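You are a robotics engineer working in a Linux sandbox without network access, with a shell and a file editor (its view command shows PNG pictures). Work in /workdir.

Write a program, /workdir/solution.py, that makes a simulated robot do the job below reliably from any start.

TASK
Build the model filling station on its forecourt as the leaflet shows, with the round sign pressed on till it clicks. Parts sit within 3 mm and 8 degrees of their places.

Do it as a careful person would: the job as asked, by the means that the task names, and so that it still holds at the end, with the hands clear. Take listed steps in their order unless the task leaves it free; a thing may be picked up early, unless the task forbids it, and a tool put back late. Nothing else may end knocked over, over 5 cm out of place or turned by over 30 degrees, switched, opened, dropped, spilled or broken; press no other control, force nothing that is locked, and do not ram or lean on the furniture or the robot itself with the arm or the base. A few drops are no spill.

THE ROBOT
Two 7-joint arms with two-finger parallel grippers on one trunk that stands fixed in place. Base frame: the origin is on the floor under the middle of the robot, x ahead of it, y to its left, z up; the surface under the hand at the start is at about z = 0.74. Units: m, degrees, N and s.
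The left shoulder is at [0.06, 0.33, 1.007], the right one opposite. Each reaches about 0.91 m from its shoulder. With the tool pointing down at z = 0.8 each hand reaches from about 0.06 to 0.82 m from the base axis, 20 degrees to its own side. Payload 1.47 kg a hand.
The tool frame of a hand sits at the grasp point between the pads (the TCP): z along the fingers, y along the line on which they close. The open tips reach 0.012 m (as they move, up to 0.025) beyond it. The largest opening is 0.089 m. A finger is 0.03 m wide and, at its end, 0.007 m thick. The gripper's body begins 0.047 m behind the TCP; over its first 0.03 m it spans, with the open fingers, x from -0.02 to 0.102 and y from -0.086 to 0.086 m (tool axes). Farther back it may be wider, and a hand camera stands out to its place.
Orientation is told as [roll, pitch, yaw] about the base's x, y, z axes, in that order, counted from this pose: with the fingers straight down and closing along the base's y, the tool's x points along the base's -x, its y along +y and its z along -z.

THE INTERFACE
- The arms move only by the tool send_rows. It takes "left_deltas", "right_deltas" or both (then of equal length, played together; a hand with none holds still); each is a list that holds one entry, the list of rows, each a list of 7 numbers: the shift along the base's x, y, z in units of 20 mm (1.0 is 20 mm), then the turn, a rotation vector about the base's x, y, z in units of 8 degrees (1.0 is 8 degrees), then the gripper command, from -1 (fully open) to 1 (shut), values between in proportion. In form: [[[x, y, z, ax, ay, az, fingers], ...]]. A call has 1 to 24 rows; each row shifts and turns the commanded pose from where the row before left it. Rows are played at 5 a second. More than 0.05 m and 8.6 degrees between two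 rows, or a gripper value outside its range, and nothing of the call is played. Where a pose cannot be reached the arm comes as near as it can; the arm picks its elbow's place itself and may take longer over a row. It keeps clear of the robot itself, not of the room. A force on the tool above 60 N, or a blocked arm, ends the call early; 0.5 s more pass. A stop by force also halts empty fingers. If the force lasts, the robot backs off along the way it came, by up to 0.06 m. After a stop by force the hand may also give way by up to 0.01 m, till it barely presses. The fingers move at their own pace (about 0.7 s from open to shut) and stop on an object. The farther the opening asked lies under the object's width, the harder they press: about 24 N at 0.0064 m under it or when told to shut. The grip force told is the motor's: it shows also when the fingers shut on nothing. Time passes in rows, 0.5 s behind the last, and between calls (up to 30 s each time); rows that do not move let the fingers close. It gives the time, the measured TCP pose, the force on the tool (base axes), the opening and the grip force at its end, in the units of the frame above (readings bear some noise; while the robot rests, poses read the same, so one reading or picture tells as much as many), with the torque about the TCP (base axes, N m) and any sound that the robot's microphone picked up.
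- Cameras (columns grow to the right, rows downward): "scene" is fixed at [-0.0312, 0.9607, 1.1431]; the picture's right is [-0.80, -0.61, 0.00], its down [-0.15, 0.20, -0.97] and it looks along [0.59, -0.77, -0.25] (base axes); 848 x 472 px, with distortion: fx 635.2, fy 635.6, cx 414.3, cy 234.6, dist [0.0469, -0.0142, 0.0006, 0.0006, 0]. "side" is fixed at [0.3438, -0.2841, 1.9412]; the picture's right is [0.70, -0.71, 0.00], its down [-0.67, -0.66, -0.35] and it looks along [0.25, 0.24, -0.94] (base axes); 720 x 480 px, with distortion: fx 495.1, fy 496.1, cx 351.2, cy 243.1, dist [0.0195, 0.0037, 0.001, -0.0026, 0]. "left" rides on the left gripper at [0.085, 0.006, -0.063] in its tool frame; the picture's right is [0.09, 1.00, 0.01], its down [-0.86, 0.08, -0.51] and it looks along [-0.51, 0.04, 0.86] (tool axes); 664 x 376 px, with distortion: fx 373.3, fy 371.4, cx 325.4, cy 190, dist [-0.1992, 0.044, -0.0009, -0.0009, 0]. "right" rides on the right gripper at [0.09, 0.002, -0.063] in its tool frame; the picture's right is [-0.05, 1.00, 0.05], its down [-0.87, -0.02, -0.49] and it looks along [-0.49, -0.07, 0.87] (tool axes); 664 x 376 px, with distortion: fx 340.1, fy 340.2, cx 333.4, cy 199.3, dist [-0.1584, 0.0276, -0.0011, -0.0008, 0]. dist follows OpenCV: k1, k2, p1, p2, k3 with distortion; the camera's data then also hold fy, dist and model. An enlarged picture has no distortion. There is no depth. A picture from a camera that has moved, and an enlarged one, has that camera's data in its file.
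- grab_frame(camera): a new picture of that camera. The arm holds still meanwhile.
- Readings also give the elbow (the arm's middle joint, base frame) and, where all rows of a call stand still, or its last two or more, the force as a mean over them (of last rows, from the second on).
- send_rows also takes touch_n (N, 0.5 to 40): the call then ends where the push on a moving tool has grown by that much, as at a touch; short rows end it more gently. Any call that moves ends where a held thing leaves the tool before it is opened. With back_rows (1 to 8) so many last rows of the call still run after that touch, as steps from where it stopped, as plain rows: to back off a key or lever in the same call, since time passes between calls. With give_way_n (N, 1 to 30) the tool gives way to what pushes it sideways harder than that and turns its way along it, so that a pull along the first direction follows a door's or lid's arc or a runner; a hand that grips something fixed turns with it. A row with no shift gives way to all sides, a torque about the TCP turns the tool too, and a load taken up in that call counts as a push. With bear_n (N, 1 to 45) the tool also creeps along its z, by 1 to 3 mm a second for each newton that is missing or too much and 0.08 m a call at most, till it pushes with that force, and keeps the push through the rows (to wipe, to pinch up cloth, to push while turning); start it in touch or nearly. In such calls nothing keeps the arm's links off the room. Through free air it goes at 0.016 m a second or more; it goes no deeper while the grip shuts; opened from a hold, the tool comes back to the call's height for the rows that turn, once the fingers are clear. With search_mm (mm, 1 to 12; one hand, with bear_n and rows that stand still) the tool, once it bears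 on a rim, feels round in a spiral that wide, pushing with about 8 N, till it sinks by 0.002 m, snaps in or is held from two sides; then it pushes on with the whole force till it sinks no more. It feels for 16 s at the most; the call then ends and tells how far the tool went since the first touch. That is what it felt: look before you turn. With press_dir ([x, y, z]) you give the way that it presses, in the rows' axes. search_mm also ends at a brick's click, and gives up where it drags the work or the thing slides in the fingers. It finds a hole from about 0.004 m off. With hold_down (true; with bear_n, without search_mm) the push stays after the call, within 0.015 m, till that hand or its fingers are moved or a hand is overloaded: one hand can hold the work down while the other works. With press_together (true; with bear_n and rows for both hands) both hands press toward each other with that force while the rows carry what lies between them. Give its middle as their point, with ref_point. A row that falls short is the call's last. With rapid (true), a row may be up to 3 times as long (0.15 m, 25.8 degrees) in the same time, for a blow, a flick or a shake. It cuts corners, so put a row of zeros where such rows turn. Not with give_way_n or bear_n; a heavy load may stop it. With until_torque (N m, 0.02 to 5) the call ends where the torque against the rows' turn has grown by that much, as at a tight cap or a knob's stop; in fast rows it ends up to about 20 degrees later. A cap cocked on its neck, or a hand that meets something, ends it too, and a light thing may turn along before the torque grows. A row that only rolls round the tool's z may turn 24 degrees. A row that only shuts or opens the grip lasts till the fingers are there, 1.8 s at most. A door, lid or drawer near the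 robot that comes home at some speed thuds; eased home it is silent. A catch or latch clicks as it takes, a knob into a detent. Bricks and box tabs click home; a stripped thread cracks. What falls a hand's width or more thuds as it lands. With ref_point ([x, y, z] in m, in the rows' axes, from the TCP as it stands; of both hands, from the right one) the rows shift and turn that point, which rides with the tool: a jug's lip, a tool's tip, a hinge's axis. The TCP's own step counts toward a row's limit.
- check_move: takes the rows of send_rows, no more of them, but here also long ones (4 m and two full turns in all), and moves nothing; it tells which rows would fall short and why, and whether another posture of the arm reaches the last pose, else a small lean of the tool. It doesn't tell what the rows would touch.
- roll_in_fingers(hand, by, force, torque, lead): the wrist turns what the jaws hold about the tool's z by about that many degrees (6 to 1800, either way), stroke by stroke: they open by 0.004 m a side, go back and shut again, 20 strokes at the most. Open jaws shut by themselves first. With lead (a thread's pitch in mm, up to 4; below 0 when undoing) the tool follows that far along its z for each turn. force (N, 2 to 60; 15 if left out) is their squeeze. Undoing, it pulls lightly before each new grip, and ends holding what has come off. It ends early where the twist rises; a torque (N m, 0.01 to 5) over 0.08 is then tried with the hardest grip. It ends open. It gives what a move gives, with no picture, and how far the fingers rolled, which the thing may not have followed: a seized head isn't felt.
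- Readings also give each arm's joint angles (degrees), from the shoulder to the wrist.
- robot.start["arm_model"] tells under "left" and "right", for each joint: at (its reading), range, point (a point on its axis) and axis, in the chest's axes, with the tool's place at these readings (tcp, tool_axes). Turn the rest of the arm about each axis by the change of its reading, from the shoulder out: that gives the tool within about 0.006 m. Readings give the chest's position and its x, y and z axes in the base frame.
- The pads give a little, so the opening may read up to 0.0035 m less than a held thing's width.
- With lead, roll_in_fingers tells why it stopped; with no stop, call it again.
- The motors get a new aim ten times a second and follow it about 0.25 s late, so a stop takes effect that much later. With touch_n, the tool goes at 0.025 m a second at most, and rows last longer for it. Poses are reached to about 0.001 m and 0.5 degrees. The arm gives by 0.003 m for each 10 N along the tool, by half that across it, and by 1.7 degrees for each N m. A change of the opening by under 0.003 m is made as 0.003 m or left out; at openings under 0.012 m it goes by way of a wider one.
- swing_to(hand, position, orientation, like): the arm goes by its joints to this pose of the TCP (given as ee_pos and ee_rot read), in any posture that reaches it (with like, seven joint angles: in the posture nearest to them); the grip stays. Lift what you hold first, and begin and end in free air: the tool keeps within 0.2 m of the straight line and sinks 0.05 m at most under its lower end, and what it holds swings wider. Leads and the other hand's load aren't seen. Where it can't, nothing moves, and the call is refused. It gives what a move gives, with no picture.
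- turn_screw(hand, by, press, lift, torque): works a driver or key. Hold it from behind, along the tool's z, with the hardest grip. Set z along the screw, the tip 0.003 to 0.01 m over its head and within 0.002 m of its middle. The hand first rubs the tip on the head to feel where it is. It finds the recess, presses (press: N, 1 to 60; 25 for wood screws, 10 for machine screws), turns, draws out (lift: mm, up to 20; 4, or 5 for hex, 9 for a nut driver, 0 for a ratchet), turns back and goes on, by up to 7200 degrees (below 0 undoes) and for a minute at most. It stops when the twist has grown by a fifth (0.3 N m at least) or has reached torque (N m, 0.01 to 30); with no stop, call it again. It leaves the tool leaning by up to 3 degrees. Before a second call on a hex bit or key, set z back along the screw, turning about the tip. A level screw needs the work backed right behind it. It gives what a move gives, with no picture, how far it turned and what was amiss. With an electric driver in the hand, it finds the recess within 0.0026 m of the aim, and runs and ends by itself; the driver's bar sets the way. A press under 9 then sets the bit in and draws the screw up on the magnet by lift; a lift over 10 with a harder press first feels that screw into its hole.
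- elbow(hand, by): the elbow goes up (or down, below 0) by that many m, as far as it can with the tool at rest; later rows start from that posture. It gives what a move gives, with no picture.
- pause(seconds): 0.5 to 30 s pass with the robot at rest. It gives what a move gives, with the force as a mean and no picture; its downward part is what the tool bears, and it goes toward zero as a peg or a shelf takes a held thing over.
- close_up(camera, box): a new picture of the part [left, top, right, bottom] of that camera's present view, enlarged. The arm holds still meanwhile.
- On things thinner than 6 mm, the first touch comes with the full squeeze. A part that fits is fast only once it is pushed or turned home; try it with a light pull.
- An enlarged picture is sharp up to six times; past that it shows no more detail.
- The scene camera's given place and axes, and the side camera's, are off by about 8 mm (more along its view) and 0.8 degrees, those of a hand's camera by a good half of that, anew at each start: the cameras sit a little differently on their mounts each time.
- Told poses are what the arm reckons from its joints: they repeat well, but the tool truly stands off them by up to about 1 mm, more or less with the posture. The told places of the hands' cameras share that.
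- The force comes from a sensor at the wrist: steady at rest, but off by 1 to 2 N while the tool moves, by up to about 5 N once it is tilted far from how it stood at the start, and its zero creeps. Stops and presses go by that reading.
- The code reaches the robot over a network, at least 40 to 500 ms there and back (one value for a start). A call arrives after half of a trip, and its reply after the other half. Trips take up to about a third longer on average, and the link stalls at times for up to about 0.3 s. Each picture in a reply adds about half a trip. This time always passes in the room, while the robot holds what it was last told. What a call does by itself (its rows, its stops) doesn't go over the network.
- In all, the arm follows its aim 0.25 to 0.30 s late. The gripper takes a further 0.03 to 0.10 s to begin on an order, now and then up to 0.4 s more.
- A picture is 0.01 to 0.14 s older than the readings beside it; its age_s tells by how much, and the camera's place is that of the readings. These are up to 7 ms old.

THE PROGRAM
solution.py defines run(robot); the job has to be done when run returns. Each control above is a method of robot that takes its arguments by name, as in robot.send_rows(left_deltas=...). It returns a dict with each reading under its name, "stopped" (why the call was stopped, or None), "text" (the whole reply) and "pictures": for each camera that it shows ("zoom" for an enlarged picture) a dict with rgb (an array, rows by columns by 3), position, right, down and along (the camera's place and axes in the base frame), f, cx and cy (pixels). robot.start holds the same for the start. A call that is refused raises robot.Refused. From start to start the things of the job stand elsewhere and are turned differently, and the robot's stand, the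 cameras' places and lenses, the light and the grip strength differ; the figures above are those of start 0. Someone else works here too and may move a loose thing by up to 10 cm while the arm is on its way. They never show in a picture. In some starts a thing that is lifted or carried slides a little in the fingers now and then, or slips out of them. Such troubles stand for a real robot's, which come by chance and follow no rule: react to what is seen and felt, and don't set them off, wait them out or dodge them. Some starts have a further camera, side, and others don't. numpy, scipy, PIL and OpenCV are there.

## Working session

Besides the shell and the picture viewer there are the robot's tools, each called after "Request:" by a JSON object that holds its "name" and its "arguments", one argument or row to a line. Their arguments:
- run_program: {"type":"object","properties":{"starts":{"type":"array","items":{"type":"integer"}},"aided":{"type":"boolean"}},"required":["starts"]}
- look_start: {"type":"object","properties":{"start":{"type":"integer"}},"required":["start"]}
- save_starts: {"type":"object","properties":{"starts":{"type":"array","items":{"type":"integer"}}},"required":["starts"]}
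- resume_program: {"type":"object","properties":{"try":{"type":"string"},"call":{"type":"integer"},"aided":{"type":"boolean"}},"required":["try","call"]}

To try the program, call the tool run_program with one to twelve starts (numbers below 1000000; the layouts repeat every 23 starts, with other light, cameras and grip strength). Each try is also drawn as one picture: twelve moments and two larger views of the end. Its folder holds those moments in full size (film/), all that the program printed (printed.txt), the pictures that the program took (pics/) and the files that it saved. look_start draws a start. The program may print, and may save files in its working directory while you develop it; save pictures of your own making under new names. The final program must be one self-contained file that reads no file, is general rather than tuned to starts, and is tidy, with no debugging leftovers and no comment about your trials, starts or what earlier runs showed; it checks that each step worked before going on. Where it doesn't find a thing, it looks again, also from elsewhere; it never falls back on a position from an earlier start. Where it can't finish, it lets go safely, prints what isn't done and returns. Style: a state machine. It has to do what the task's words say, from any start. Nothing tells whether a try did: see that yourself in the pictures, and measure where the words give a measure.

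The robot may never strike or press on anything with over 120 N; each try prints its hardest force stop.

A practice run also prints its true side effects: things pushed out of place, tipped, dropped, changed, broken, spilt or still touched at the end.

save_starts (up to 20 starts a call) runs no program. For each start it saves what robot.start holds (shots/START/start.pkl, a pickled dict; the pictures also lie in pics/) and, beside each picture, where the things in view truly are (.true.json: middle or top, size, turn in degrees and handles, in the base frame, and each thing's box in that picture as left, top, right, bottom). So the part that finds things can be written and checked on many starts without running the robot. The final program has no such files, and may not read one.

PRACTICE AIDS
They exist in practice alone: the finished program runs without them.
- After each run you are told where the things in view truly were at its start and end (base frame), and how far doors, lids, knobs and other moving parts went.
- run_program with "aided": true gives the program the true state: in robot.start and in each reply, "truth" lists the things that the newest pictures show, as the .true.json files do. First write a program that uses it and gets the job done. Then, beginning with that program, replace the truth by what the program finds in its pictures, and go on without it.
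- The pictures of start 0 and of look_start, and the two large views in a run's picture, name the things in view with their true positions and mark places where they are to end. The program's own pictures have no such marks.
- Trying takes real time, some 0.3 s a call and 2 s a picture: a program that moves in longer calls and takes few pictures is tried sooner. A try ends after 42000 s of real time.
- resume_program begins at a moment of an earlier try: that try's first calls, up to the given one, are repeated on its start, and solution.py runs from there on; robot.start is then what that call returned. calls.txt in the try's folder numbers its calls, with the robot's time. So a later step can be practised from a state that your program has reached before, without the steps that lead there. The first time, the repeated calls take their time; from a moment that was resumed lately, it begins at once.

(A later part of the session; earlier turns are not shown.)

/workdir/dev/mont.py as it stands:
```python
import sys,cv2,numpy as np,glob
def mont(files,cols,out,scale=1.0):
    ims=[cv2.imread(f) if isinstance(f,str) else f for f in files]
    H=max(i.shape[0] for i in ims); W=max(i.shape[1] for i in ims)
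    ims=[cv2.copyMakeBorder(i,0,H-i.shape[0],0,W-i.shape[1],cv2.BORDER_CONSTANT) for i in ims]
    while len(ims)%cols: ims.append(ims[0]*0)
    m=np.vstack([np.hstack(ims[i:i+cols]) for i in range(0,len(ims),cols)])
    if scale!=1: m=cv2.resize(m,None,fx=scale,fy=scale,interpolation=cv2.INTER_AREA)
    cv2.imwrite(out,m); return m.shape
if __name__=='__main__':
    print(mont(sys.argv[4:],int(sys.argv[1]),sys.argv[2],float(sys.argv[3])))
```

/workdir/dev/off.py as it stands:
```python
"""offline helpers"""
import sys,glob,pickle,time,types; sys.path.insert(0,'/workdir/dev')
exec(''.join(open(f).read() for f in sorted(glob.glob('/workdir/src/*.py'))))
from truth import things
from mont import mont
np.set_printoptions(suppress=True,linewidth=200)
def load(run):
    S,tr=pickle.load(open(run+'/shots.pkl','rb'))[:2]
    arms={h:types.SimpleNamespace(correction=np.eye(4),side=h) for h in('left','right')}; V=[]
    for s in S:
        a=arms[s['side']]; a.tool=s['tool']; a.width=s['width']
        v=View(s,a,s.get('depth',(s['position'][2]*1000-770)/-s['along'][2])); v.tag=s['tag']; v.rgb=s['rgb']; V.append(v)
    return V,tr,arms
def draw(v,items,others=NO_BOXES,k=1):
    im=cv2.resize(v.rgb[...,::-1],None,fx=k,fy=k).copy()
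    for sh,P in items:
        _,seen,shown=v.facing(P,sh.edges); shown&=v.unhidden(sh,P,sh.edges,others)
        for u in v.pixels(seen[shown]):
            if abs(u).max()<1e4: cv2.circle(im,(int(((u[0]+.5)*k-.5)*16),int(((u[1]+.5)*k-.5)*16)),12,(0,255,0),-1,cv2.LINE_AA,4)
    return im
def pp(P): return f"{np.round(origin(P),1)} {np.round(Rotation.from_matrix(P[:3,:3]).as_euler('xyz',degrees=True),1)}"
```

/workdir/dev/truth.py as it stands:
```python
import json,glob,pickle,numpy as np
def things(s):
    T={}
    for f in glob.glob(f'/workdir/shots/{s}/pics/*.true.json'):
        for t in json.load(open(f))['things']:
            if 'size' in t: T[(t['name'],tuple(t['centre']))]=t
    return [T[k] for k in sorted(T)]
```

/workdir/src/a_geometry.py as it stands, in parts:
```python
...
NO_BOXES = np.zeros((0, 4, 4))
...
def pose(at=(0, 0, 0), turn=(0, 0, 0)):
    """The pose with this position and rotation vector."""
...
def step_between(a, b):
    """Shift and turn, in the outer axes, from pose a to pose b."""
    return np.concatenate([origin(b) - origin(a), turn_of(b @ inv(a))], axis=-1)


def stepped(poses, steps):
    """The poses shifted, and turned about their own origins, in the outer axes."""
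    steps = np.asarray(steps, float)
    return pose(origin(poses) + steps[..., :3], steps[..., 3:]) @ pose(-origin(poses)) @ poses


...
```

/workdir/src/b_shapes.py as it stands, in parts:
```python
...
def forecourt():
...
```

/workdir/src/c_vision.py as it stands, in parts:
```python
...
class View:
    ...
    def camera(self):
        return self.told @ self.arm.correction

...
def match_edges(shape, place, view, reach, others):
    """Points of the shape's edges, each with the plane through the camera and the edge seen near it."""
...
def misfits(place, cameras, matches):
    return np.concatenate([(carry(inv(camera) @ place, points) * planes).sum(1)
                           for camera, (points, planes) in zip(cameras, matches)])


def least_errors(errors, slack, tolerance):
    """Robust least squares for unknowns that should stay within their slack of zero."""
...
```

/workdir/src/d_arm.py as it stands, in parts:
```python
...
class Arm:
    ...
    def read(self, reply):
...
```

View /workdir/tmp/m.png

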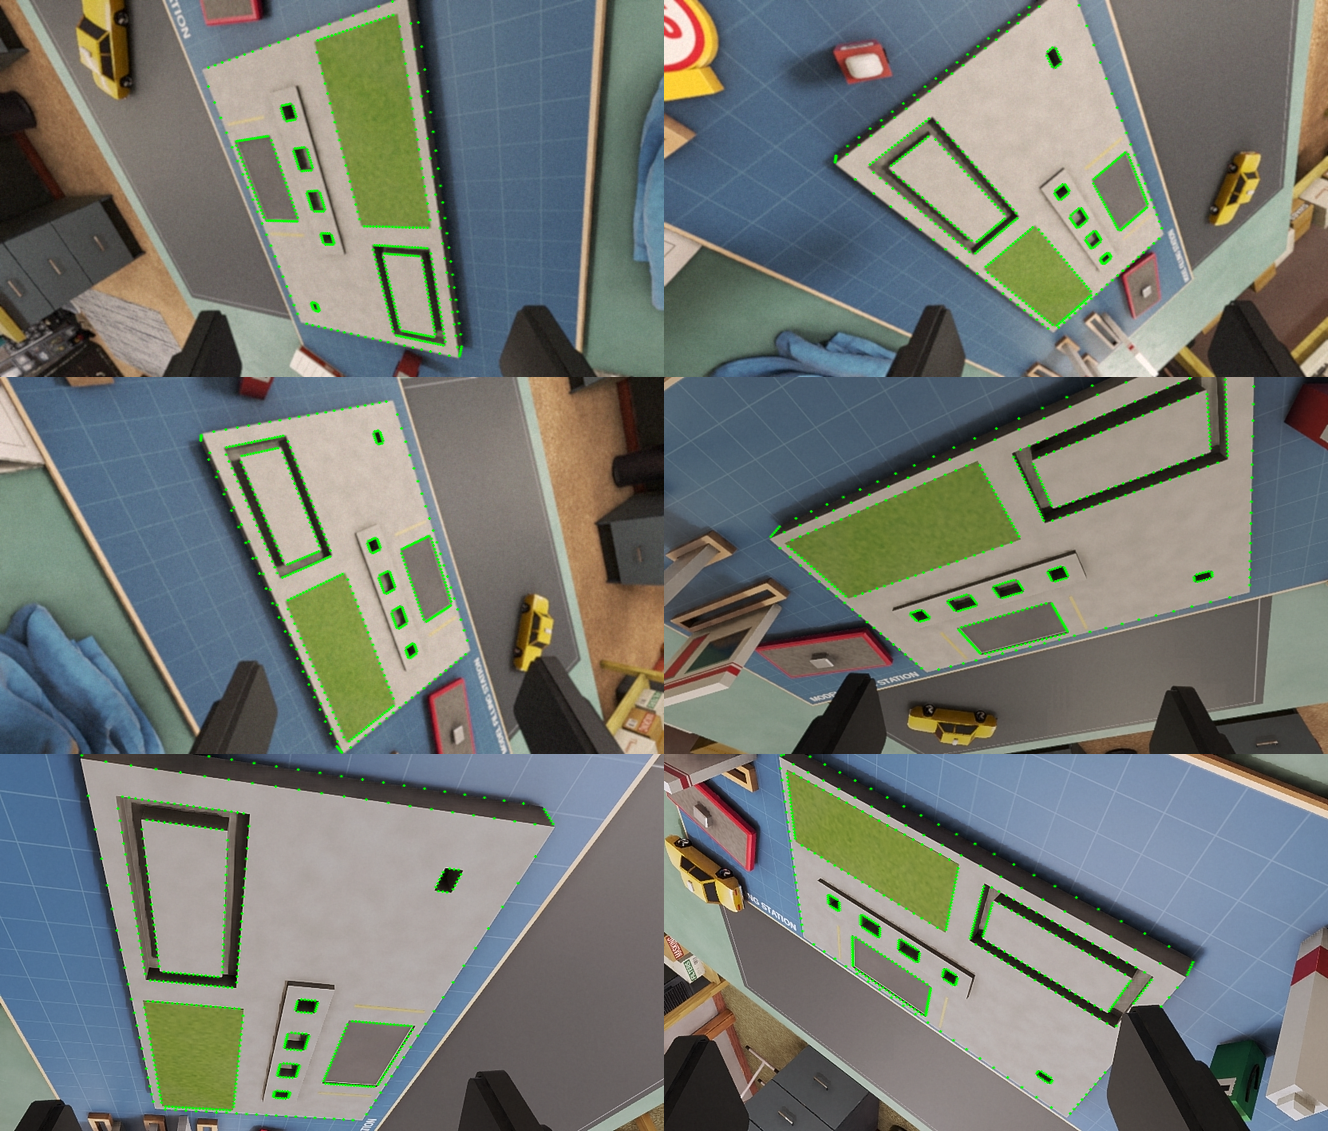

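```bash
cd /workdir && cat > tmp/t3.py <<'EOF'
exec(open('/workdir/dev/off.py').read())
FC=forecourt(); out=pickle.load(open('tmp/cal.pkl','rb')); new={}
for run in sorted(out):
  V,tr,arms=load(run)
  for g,tags in((1,('cal',)),(1,('cal','wide','over')),(1.6,('cal','wide','over')),(2.2,('cal','wide','over'))):
    Fs,cor=out[run]; Fs=dict(Fs); res=[]
    for v in V: v.image=cv2.GaussianBlur((v.rgb.astype('f4')/255)**g*255,(0,0),.8)
    for h,a in arms.items():
        a.correction=cor[h]; F=Fs[h]; cal=[v for v in V if v.arm is a and v.tag in tags]
        for reach in(3,2,1,.6):
            M=[match_edges(FC,F,v,reach,NO_BOXES) for v in cal]
            x=least_errors(lambda x:misfits(stepped(F,x[:6]),[v.camera@pose(x[6:9],x[9:]) for v in cal],M),[20,20,20,.03,.03,5,10,10,10,2,2,2],reach/3)
            F=stepped(F,x[:6]); a.correction=a.correction@pose(x[6:9],x[9:])
        Fs[h]=F; res.append(np.median(abs(misfits(F,[v.camera for v in cal],M))))
    print(run[9:],g,len(tags),np.round(step_between(Fs['left'],Fs['right']),2),np.round(res,3),pp(Fs['left']))
    if g==1.6: new[run]=(Fs,{h:a.correction for h,a in arms.items()})
pickle.dump(new,open('tmp/cal2.pkl','wb'))
EOF
python3 tmp/t3.py
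```

```text
start0 1 1 [-0.3   0.17 -0.44 -0.02 -0.    0.01] [0.135 0.147] [626.2  -4.8 763.7] [ -0.    0.  -85.8]
start0 1 3 [-0.26  0.13 -0.24  0.03  0.01  0.07] [0.178 0.208] [626.2  -4.8 763.5] [ -0.   -0.  -85.9]
start0 1.6 3 [-0.23  0.12 -0.23  0.03  0.    0.08] [0.146 0.158] [626.2  -4.8 763.6] [ -0.   -0.  -85.9]
start0 2.2 3 [-0.21  0.11 -0.22  0.03  0.    0.08] [0.132 0.135] [626.2  -4.8 763.5] [  0.   -0.  -85.9]
start10 1 1 [-0.22 -1.31 -0.68 -0.04  0.04  0.14] [0.097 0.154] [614.   -7.4 771.9] [ -0.    0.  -88.6]
start10 1 3 [-0.16 -1.12 -0.84 -0.04  0.03 -0.01] [0.14  0.213] [613.9  -7.4 771.9] [ -0.   -0.  -88.5]
start10 1.6 3 [-0.13 -1.06 -0.9  -0.04  0.03 -0.01] [0.139 0.168] [613.9  -7.4 771.9] [ -0.   -0.  -88.5]
start10 2.2 3 [-0.12 -1.02 -0.94 -0.04  0.03 -0.  ] [0.141 0.14 ] [613.9  -7.4 771.9] [ -0.   -0.  -88.5]
start13 1 1 [ 0.54  0.62 -0.29  0.21  0.03 -0.65] [0.145 0.123] [594.3 157.1 753.8] [ -0.1  -0.1 -87.7]
start13 1 3 [ 0.35  0.26  0.18  0.14 -0.01  0.13] [0.205 0.208] [594.3 157.4 754.1] [ -0.   -0.  -88.2]
start13 1.6 3 [ 0.32  0.3   0.26  0.14 -0.02  0.13] [0.191 0.173] [594.3 157.4 754.1] [ -0.   -0.  -88.2]
start13 2.2 3 [ 0.31  0.36  0.26  0.14 -0.02  0.12] [0.187 0.156] [594.3 157.4 754.1] [ -0.   -0.  -88.2]
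start19 1 1 [-0.56 -2.13 -0.56 -0.05  0.06 -0.5 ] [0.235 0.11 ] [712.  -21.3 757.7] [-0.1 -0.1 83.6]
start19 1 3 [-0.61 -2.23 -0.13 -0.01  0.02 -0.21] [0.333 0.211] [712.  -21.3 757.7] [-0.1 -0.  83.5]
start19 1.6 3 [-0.61 -2.26 -0.05 -0.01  0.01 -0.19] [0.228 0.184] [712.  -21.3 757.7] [-0.1 -0.  83.5]
start19 2.2 3 [-0.6  -2.28 -0.03 -0.01  0.01 -0.21] [0.185 0.183] [712.  -21.2 757.8] [-0.1 -0.  83.5]
start2 1 1 [ 0.28  0.64 -0.15  0.03  0.   -0.06] [0.131 0.088] [652.1   3.5 767.1] [ -0.1   0.1 -98. ]
start2 1 3 [ 0.34  0.51  0.06  0.   -0.03 -0.02] [0.174 0.153] [652.    3.6 767.1] [ -0.1   0.1 -98. ]
start2 1.6 3 [ 0.35  0.52  0.06 -0.   -0.03 -0.03] [0.146 0.148] [652.    3.6 767.1] [ -0.1   0.1 -98. ]
start2 2.2 3 [ 0.36  0.53  0.07 -0.   -0.02 -0.03] [0.128 0.149] [652.    3.6 767.1] [ -0.1   0.1 -98. ]
start9 1 1 [-2.58 -1.92  5.87 -0.16  0.    0.31] [0.098 0.324] [693.1  32.3 757.2] [-0.  -0.  81.8]
start9 1 3 [-1.29 -1.4   2.54 -0.09  0.04 -0.24] [0.165 0.337] [693.   32.6 757.9] [-0.   0.  81.9]
start9 1.6 3 [-1.36 -1.47  2.71 -0.09  0.04 -0.27] [0.157 0.305] [693.   32.7 757.9] [-0.   0.  81.9]
start9 2.2 3 [-1.38 -1.52  2.76 -0.09  0.04 -0.3 ] [0.158 0.28 ] [693.   32.7 757.9] [-0.   0.  81.9]
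```

```bash
cd /workdir && ls -la . src dev tmp | head -120
```

```text
.:
total 60
drwxr-xr-x  9 agent agent  4096 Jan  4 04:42 .
drwxr-xr-x 22 root  root   4096 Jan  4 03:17 ..
drwxr-xr-x  2 agent agent  4096 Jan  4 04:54 dev
drwxr-xr-x  2 agent agent  4096 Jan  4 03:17 pics
drwxr-xr-x 23 agent agent  4096 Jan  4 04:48 runs
drwxr-xr-x 37 agent agent  4096 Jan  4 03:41 shots
-rw-r--r--  1 agent agent 19251 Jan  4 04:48 solution.py
drwxr-xr-x  2 agent agent  4096 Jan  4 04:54 src
drwxr-xr-x  3 agent agent  4096 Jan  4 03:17 start0
drwxr-xr-x  2 agent agent  4096 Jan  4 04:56 tmp

dev:
total 52
drwxr-xr-x 2 agent agent 4096 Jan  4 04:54 .
drwxr-xr-x 9 agent agent 4096 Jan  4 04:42 ..
-rw-r--r-- 1 agent agent 3258 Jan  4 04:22 exp1.py
-rw-r--r-- 1 agent agent 6679 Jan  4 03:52 fitlib.py
-rw-r--r-- 1 agent agent  646 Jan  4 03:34 mont.py
-rw-r--r-- 1 agent agent 1158 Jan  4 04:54 off.py
-rw-r--r-- 1 agent agent 6071 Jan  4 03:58 pb.py
-rw-r--r-- 1 agent agent 4821 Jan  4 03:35 probe_base.py
-rw-r--r-- 1 agent agent  690 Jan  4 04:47 show.py
-rw-r--r-- 1 agent agent  272 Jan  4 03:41 truth.py

src:
total 52
drwxr-xr-x 2 agent agent  4096 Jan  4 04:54 .
drwxr-xr-x 9 agent agent  4096 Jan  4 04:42 ..
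-rw-r--r-- 1 agent agent  4762 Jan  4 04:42 a_geometry.py
-rw-r--r-- 1 agent agent 11500 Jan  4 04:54 b_shapes.py
-rw-r--r-- 1 agent agent 10953 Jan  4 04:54 c_vision.py
-rw-r--r-- 1 agent agent 10668 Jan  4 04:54 d_arm.py

tmp:
total 25280
drwxr-xr-x 2 agent agent    4096 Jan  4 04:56 .
drwxr-xr-x 9 agent agent    4096 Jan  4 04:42 ..
-rw-r--r-- 1 agent agent    3832 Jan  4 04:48 c_stub.py
-rw-r--r-- 1 agent agent    4192 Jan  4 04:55 cal.pkl
-rw-r--r-- 1 agent agent    4237 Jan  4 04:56 cal2.pkl
-rw-r--r-- 1 agent agent    1076 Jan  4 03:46 fc.pkl
-rw-r--r-- 1 agent agent 3620239 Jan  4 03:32 leaf.png
-rw-r--r-- 1 agent agent 2403295 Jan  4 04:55 m.png
-rw-r--r-- 1 agent agent 2586072 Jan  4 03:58 m1.png
-rw-r--r-- 1 agent agent 1447474 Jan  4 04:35 m2.png
-rw-r--r-- 1 agent agent 4151159 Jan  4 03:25 scene0.png
-rw-r--r-- 1 agent agent 3780527 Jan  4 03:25 scene1.png
-rw-r--r-- 1 agent agent 4064755 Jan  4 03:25 side0.png
-rw-r--r-- 1 agent agent 3765602 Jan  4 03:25 side1.png
-rw-r--r-- 1 agent agent    1599 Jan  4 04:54 t1.py
-rw-r--r-- 1 agent agent     828 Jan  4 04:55 t2.py
-rw-r--r-- 1 agent agent    1139 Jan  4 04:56 t3.py
-rw-r--r-- 1 agent agent     982 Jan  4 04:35 taxi.py
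-rw-r--r-- 1 agent agent    1476 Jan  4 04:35 taxi2.py
```

```bash
cd /workdir && cat src/a_geometry.py src/b_shapes.py
```

```text
"""Builds the model filling station on its forecourt, in the order of the leaflet.

Lengths are in mm and angles in degrees.  A pose is a 4x4 matrix, and a box is the 4x4
matrix that maps the cube [-1, 1]^3 onto it.  Most functions also take stacks of them.
"""
import itertools
from dataclasses import dataclass, field

import cv2
import numpy as np
from numpy.linalg import inv, norm
from scipy.spatial.transform import Rotation


class Trouble(Exception):
    """A step did not work out."""


# ---------------------------------------------------------------------------- geometry

X, Y, Z = np.eye(3)
CUBE = np.array(list(itertools.product((-1.0, 1.0), repeat=3)))
NO_BOXES = np.zeros((0, 4, 4))


def unit(vectors):
    return vectors / np.maximum(norm(vectors, axis=-1, keepdims=True), 1e-9)


def pose(at=(0, 0, 0), turn=(0, 0, 0)):
    """The pose with this position and rotation vector."""
    at, turn = np.broadcast_arrays(np.asarray(at, float), np.asarray(turn, float))
    rotation = Rotation.from_rotvec(np.radians(turn).reshape(-1, 3)).as_matrix()
    result = np.tile(np.eye(4), at.shape[:-1] + (1, 1))
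    result[..., :3, :3] = rotation.reshape(at.shape + (3,))
    result[..., :3, 3] = at
    return result


def spin(axis, angles):
    return pose(turn=np.multiply.outer(angles, axis))


def frame(metres, axes):
    """The pose that a reading gives as a position and three axes."""
    return pose(1000 * np.array(metres),
                Rotation.from_matrix(np.transpose(axes)).as_rotvec(degrees=True))


def origin(poses):
    return poses[..., :3, 3]


def turn_of(poses):
    turns = Rotation.from_matrix(poses[..., :3, :3].reshape(-1, 3, 3)).as_rotvec(degrees=True)
    return turns.reshape(poses.shape[:-2] + (3,))


def rotate(poses, vectors):
    return vectors @ np.swapaxes(poses[..., :3, :3], -1, -2)


def carry(poses, points):
    """Where points (n, 3) given in these poses lie outside them."""
    return rotate(poses, points) + origin(poses)[..., None, :]


def step_between(a, b):
    """Shift and turn, in the outer axes, from pose a to pose b."""
    return np.concatenate([origin(b) - origin(a), turn_of(b @ inv(a))], axis=-1)


def stepped(poses, steps):
    """The poses shifted, and turned about their own origins, in the outer axes."""
    steps = np.asarray(steps, float)
    return pose(origin(poses) + steps[..., :3], steps[..., 3:]) @ pose(-origin(poses)) @ poses


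def apart(a, b):
    """Distance and angle between poses."""
    step = step_between(a, b)
    return norm(step[..., :3], axis=-1), norm(step[..., 3:], axis=-1)


def line(a, b, stride=25.0, swing=7.0):
    """Evenly spaced poses from a (left out) to b."""
    distance, angle = apart(a, b)
    count = int(max(distance / stride, angle / swing)) + 1
    return stepped(a, np.outer(np.arange(1, count + 1) / count, step_between(a, b)))


def box(x, y, z):
    """The box with these (low, high) bounds; a single number stands for (-it, it)."""
    low, high = np.transpose([bound if np.ndim(bound) else (-bound, bound) for bound in (x, y, z)])
    return pose((low + high) / 2) @ np.diag([*np.abs(high - low) / 2, 1])


def corners(boxes):
    return carry(boxes, CUBE).reshape(boxes.shape[:-3] + (-1, 3))


def clearance(bodies, obstacles, most=30.0):
    """Least gap between each body (n, k, 4, 4) and the obstacles (m, 4, 4), by separating axes."""
    result = np.full(len(bodies), most)
    if not len(bodies) or not len(obstacles):
        return result
    size = norm(obstacles[:, :3, :3], axis=1)
    into = inv(obstacles / np.c_[size, np.ones(len(size))][:, None])
    centres = np.einsum("mij,nkj->nkmi", into[:, :3], bodies[..., 3], optimize=True)
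    radius = norm(bodies[..., :3, :3], axis=(-2, -1))
    n, k, m = np.nonzero((np.abs(centres) - size).max(-1) - radius[..., None] < most)
    sides = np.swapaxes(into[m, :3, :3] @ bodies[n, k, :3, :3], 1, 2)
    crossed = np.cross(sides[:, :, None], np.eye(3)).reshape(-1, 9, 3)
    axes = unit(np.concatenate([np.broadcast_to(np.eye(3), sides.shape), sides, crossed], axis=1))
    gaps = (np.abs(axes @ centres[n, k, m, :, None])[..., 0]
            - np.abs(axes @ np.swapaxes(sides, 1, 2)).sum(-1) - (np.abs(axes) @ size[m, :, None])[..., 0])
    np.minimum.at(result, n, np.where(norm(axes, axis=-1) > 0.5, gaps, -np.inf).max(-1))
    return result


def hidden(eye, points, boxes):
    """Which points have one of the boxes between them and the eye."""
    into = inv(boxes)
    begin = carry(into, eye[None])
    along = carry(into, points + unit(eye - points)) - begin + 1e-12
    near, far = (-1 - begin) / along, (1 - begin) / along
    enter, leave = np.minimum(near, far).max(-1), np.maximum(near, far).min(-1)
    return ((enter < leave) & (enter < 1) & (leave > 0)).any(0)


# ---------------------------------------------------------------------------- the kit

# Hue, hue spread, range of saturation, range of brightness.
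COLOURS = {
    "white": (0, 999, (-1, 0.30), (0.30, 2)),
    "grey": (0, 999, (-1, 0.30), (0.15, 0.80)),
    "dark": (0, 999, (-1, 2), (-1, 0.34)),
    "red": (357, 22, (0.42, 2), (0.12, 2)),
    "yellow": (53, 14, (0.30, 2), (0.25, 2)),
    "green": (138, 30, (0.48, 2), (0.08, 2)),
    "grass": (85, 24, (0.33, 2), (0.20, 2)),
    "blue": (214, 24, (0.22, 2), (0.12, 2)),
    "wood": (33, 15, (0.30, 0.75), (0.25, 2)),
    "table": (130, 55, (0.07, 0.55), (0.15, 2)),
}
CHANNEL = {name: index for index, name in enumerate(COLOURS)}


class Shape:
    """What a thing looks like, what room it takes and where it can be held.

    Its origin is the middle of its foot, with z up as it stands in the finished model.
    """

    def __init__(self, name, period=180):
        self.name = name
        self.twins = spin(Z, np.arange(0, 360, period))  # turns that leave it looking the same
        self.solids = NO_BOXES
        self.edges = np.zeros((0, 4, 3))  # point, normal of one face, of the other, direction
        self.spots = np.zeros((0, 2, 3))  # point, normal
        self.channels = np.zeros(0, int)
        self.weights = np.zeros(0)
        self.holds = []  # (pose with y along the line of closing, width)

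    def solid(self, piece):
        self.solids = np.concatenate([self.solids, piece[None]])

    def edge(self, a, b, normal, other_normal):
        count = int(np.clip(norm(b - a) / 2.5, 3, 20))
        rest = np.broadcast_to([normal, other_normal, unit(b - a)], (count, 3, 3))
        points = np.linspace(a, b, count + 2)[1:-1, None]
        self.edges = np.concatenate([self.edges, np.concatenate([points, rest], axis=1)])

    def outline(self, points, normal, closed=True):
        points, normal = np.array(points, float), unit(np.array(normal, float))
        for a, b in list(zip(points, np.roll(points, -1, axis=0)))[:None if closed else -1]:
            self.edge(a, b, normal, normal)

    def dots(self, points, normals, colour, weight=1.0):
        spots = np.stack(np.broadcast_arrays(points, unit(np.array(normals, float))), axis=1)
        self.spots = np.concatenate([self.spots, spots])
        self.channels = np.r_[self.channels, [CHANNEL[colour]] * len(spots)]
        self.weights = np.r_[self.weights, [weight / len(spots)] * len(spots)]

    def patch(self, piece, faces, colour, weight=1.0, outlined=True):
        """Colours these faces of a box, over whatever colour was there."""
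        covered = np.abs(carry(inv(piece), self.spots[:, 0])).max(1, initial=0) < 1.01
        covered &= (self.spots[:, 1] @ np.transpose(faces)).max(1, initial=0) > 0.9
        self.spots, self.channels, self.weights = (
            table[~covered] for table in (self.spots, self.channels, self.weights))
        for normal in faces:
            u, v = np.roll(normal, 1), np.roll(normal, 2)
            counts = [int(np.clip(norm(rotate(piece, side)) / 3, 1, 5)) for side in (u, v)]
            grid = [normal + a * u + b * v
                    for a, b in itertools.product(*[np.linspace(-1, 1, 2 * n + 1)[1::2] for n in counts])]
            self.dots(carry(piece, np.array(grid)), normal, colour, weight)
            if outlined:
                self.outline(carry(piece, normal + np.array([u + v, u - v, -u - v, v - u])), normal)

    def block(self, piece, colour, weight=1.0):
        self.solid(piece)
        self.patch(piece, [X, -X, Y, -Y, Z, -Z], colour, weight, outlined=False)
        for along, a, b in itertools.product((X, Y, Z), (-1, 1), (-1, 1)):
            u, v = a * np.roll(along, 1), b * np.roll(along, 2)
            self.edge(*carry(piece, np.array([u + v - along, u + v + along])), u, v)

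    def hold(self, axis, width, *points):
        closing = pose(turn=unit(np.cross(Y, axis)) * np.degrees(np.arccos(axis[1])))
        self.holds += [(pose(point) @ closing, width) for point in points]

    def finished(self):
        """Shuffles the marks, so that the first few of them stand for all."""
        order = np.random.default_rng(0).permutation
        self.edges = self.edges[order(len(self.edges))]
        mixed = order(len(self.spots))
        self.spots, self.channels, self.weights = self.spots[mixed], self.channels[mixed], self.weights[mixed]
        self.corners = corners(self.solids)
        self.middle = (self.corners.min(0) + self.corners.max(0)) / 2
        self.radius = norm(self.corners - self.middle, axis=1).max()
        return self

    def resting(self, up):
        """Its pose on a level surface through the origin, with this direction of it upward."""
        axis = unit(np.cross(up, Z)) if abs(up[2]) < 1 else X
        turned = spin(axis, np.degrees(np.arccos(up[2]))) @ pose(-self.middle)
        return pose(-Z * carry(turned, self.corners)[:, 2].min()) @ turned


def wall(name, half, period=180):
    shape = Shape(name, period)
    shape.block(box(half, 4, (0, 76)), "white")
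    shape.patch(box(half, 4, (62, 67)), [Y, -Y], "red", 1.5)
    shape.patch(box(half, 4, (62, 67)), [X, -X], "red", 0.3, outlined=False)
    shape.hold(Y, 8, (0, 0, 64))
    if half < 40:
        shape.hold(X, 2 * half, (0, 0, 64), (0, 0, 40))
    else:
        shape.hold(Y, 8, (-30, 0, 64), (30, 0, 64), (-44, 0, 45), (44, 0, 45))
        shape.hold(Z, 76, (-30, 0, 38), (0, 0, 38), (30, 0, 38))
    return shape


def back_wall():
    shape = wall("long wall", 55)
    shape.patch(box(9.5, 4, (43, 55)), [Y, -Y], "dark", 0.7)
    return shape.finished()


def shop_front():
    shape = wall("shop front", 55, period=360)
    shape.patch(box(9.5, 4, (43, 55)), [Y], "white", 0.7, outlined=False)
    shape.patch(box((-45, 5), 4, (24, 54)), [-Y], "dark", 0.7)
    shape.patch(box((20, 42), 4, (12, 54)), [-Y], "red", 0.7)
    return shape.finished()


def roof():
    shape = Shape("roof")
    shape.block(box(58.6, 28.1, (4.2, 11.3)), "red", 0.5)
    shape.patch(box(55.05, 24.75, (4.2, 12.3)), [Z], "grey")
    shape.dots([(x, y, 12) for x in (-50, -25, 0, 25, 50) for y in (-26.5, 26.5)]
               + [(x, y, 12) for x in (-57, 57) for y in (-15, 0, 15)], Z, "red")
    shape.block(box(8.7, 6.6, (12.3, 18.3)), "white", 0.1)
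    shape.solid(box(46.5, 17.3, (0, 4.2)))
    shape.patch(box(46.5, 17.3, (4, 11)), [-Z], "white")
    shape.hold(Y, 57, (0, 0, 8), (-25, 0, 8), (25, 0, 8))
    return shape.finished()


def pump(colour):
    shape = Shape(colour + " pump")
    shape.block(box(10, 7, (0, 46)), colour)
    shape.patch(box(7.1, 7, (29.3, 42)), [Y, -Y], "white", 0.3)
    shape.solid(box(6.5, 4.5, (46, 59)))
    shape.patch(box(5, 4, (49, 58.5)), [Y, -Y, Z], "white", 0.5, outlined=False)
    shape.solid(box(13, 2, (14, 38)))
    shape.hold(Y, 14, (0, 0, 36))
    return shape.finished()


def column():
    shape = Shape("column", period=90)
    shape.block(box(6, 6, (0, 96)), "white")
    shape.patch(box(6, 6, (12, 27)), [X, -X, Y, -Y], "red", 0.7)
    shape.solid(box(3.5, 3.5, (96, 101)))
    for axis in (X, Y):
        shape.hold(axis, 12, (0, 0, 80), (0, 0, 58))
    return shape.finished()


def canopy():
    shape = Shape("canopy")
    shape.block(box(78, 27, (0, 12)), "white")
    shape.patch(box(76, 27, (2, 10)), [Y, -Y], "red", 0.4, outlined=False)
    for x in (-60, 60):
        shape.patch(box((x - 3.8, x + 3.8), 3.8, (0, 1)), [-Z], "grey", 0.3)
    shape.hold(Y, 54, (0, 0, 6), (-30, 0, 6), (30, 0, 6))
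    return shape.finished()


def pole():
    shape = Shape("pole")
    shape.block(box(6, 4, (0, 94)), "dark")
    shape.solid(box(4, 2.3, (94, 100)))
    shape.hold(Y, 8, (0, 0, 78), (0, 0, 56))
    shape.hold(X, 12, (0, 0, 78), (0, 0, 56))
    return shape.finished()


def sign():
    shape = Shape("sign")
    shape.block(box(10, 7, (0, 11)), "yellow", 0.5)
    disc = pose(31 * Z)
    spokes = rotate(spin(Y, np.arange(0, 360, 22.5)), X)
    for angle in (0, 45, 90, 135):
        shape.solid(disc @ spin(Y, angle) @ box(21, 5.15, 8.7))
    shape.dots(carry(disc, 22 * spokes), spokes, "yellow")
    for side in (Y, -Y):
        face = pose(5.15 * side) @ disc
        shape.dots(carry(face, 18.5 * spokes), side, "red")
        shape.dots(carry(face, 14.5 * spokes[np.abs(spokes[:, 2]) > 0.6]), side, "white", 0.5)
        for radius, outer in ((22, spokes), (17, side + 0 * spokes)):
            ring = [carry(face, radius * spokes), side + 0 * spokes, outer, np.cross(spokes, Y)]
            shape.edges = np.concatenate([shape.edges] + 2 * [np.stack(ring, axis=1)])
    shape.hold(Y, 10.3, (0, 0, 36))
    for spoke in spokes[[0, 1, 2, -1, -2]]:
        shape.hold(spoke, 44, (0, 0, 31))
    return shape.finished()


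def taxi():
    shape = Shape("taxi", period=360)
    for piece in (box(55, 19.5, (5, 18)), box(41, 20.5, (0, 16)), box((-25, 11), 15, (18, 33))):
        shape.solid(piece)
    for x, z in (((-52, -36), 20), ((-22, -12), 31), ((0, 9), 31), ((24, 50), 19)):
        shape.patch(box(x, 14, (z - 1, z)), [Z], "yellow", 0.4, outlined=False)
    shape.patch(box(20, 20.4, (7, 16)), [Y, -Y], "yellow", outlined=False)
    for side in (1, -1):
        flank = np.array([1, side, 1])
        shape.outline(flank * [(-31.9, 17.3, 19), (21.2, 17.3, 19), (10, 15.3, 30.3), (-23.1, 15.3, 30.3)],
                      flank * [0, 1, 0.25])
        shape.dots(flank * [(x, 16.3, 24.5) for x in (-22, -14, -7, 3, 10)], flank * [0, 1, 0.25], "dark", 0.5)
        arch = np.array([(-9.5, 20.4, 5.4), (-6.5, 20.4, 14.3), (0, 20.4, 16.8), (6.5, 20.4, 14.3), (9.5, 20.4, 5.4)])
        shape.outline(flank * np.concatenate([arch - 33.75 * X, arch + 33.75 * X]), side * Y, closed=False)
        shape.edge(flank * [-45, 19.5, 17], flank * [45, 19.5, 17], Z, Z)
    for top, bottom in ((11.6, 20.3), (-25.2, -32.5)):
        normal = (np.sign(top), 0, 1)
        shape.outline([(top, -14, 30.2), (top, 14, 30.2), (bottom, 16, 20.8), (bottom, -16, 20.8)], normal)
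        shape.dots([((top + bottom) / 2, y, 25.5) for y in (-9, -3, 3, 9)], normal, "dark", 0.4)
    for x, z in ((54, 16), (-55.5, 18)):
        shape.edge(np.array([x, -13, z]), np.array([x, 13, z]), Z, Z)
    shape.hold(Y, 41, (0, 0, 12), (-20, 0, 12), (20, 0, 12), (-36, 0, 12), (36, 0, 12))
    return shape.finished()


def forecourt():
    def level(x, y, half_x, half_y, z):
        return box((x - half_x, x + half_x), (y - half_y, y + half_y), (z - 1, z))

    shape = Shape("forecourt", period=360)
    shape.block(box(150, 95, (-16, 0)), "white")
    shape.patch(level(-68, 57, 75, 31, 0.4), [Z], "grass")
    shape.patch(level(-40, -66, 43.5, 22.7, 0), [Z], "grey", 0.2)
    shape.solid(level(-40, -12, 78, 14, 4) @ np.diag([1, 1, 7, 1]) @ pose(-0.86 * Z))
    for rim in ((82, 58, 55.3, 26.3, 0), (82, 58, 46.7, 17.7, 0), (118, -62, 6.3, 4.3, 0),
                (-100, -12, 6.3, 6.3, 4), (20, -12, 6.3, 6.3, 4),
                (-60, -12, 10.3, 7.3, 4), (-20, -12, 10.3, 7.3, 4)):
        shape.outline(carry(level(*rim), np.array([Z + X + Y, Z + X - Y, Z - X - Y, Z - X + Y])), Z)
    return shape.finished()


def leaflet():
    shape = Shape("leaflet", period=360)
    lean = spin(X, -27)
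    sheet = Shape("sheet")
    sheet.patch(box(210, (0, 5), (0, 297)), [-Y, Y], "white")
    shape.dots(carry(lean, sheet.spots[:, 0]), rotate(lean, sheet.spots[:, 1]), "white")
    shape.edges = rotate(lean, sheet.edges)
    shape.solid(lean @ box(215, (-5, 10), (0, 302)))
    shape.solid(box(215, (60, 195), (0, 110)))
    return shape.finished()
```

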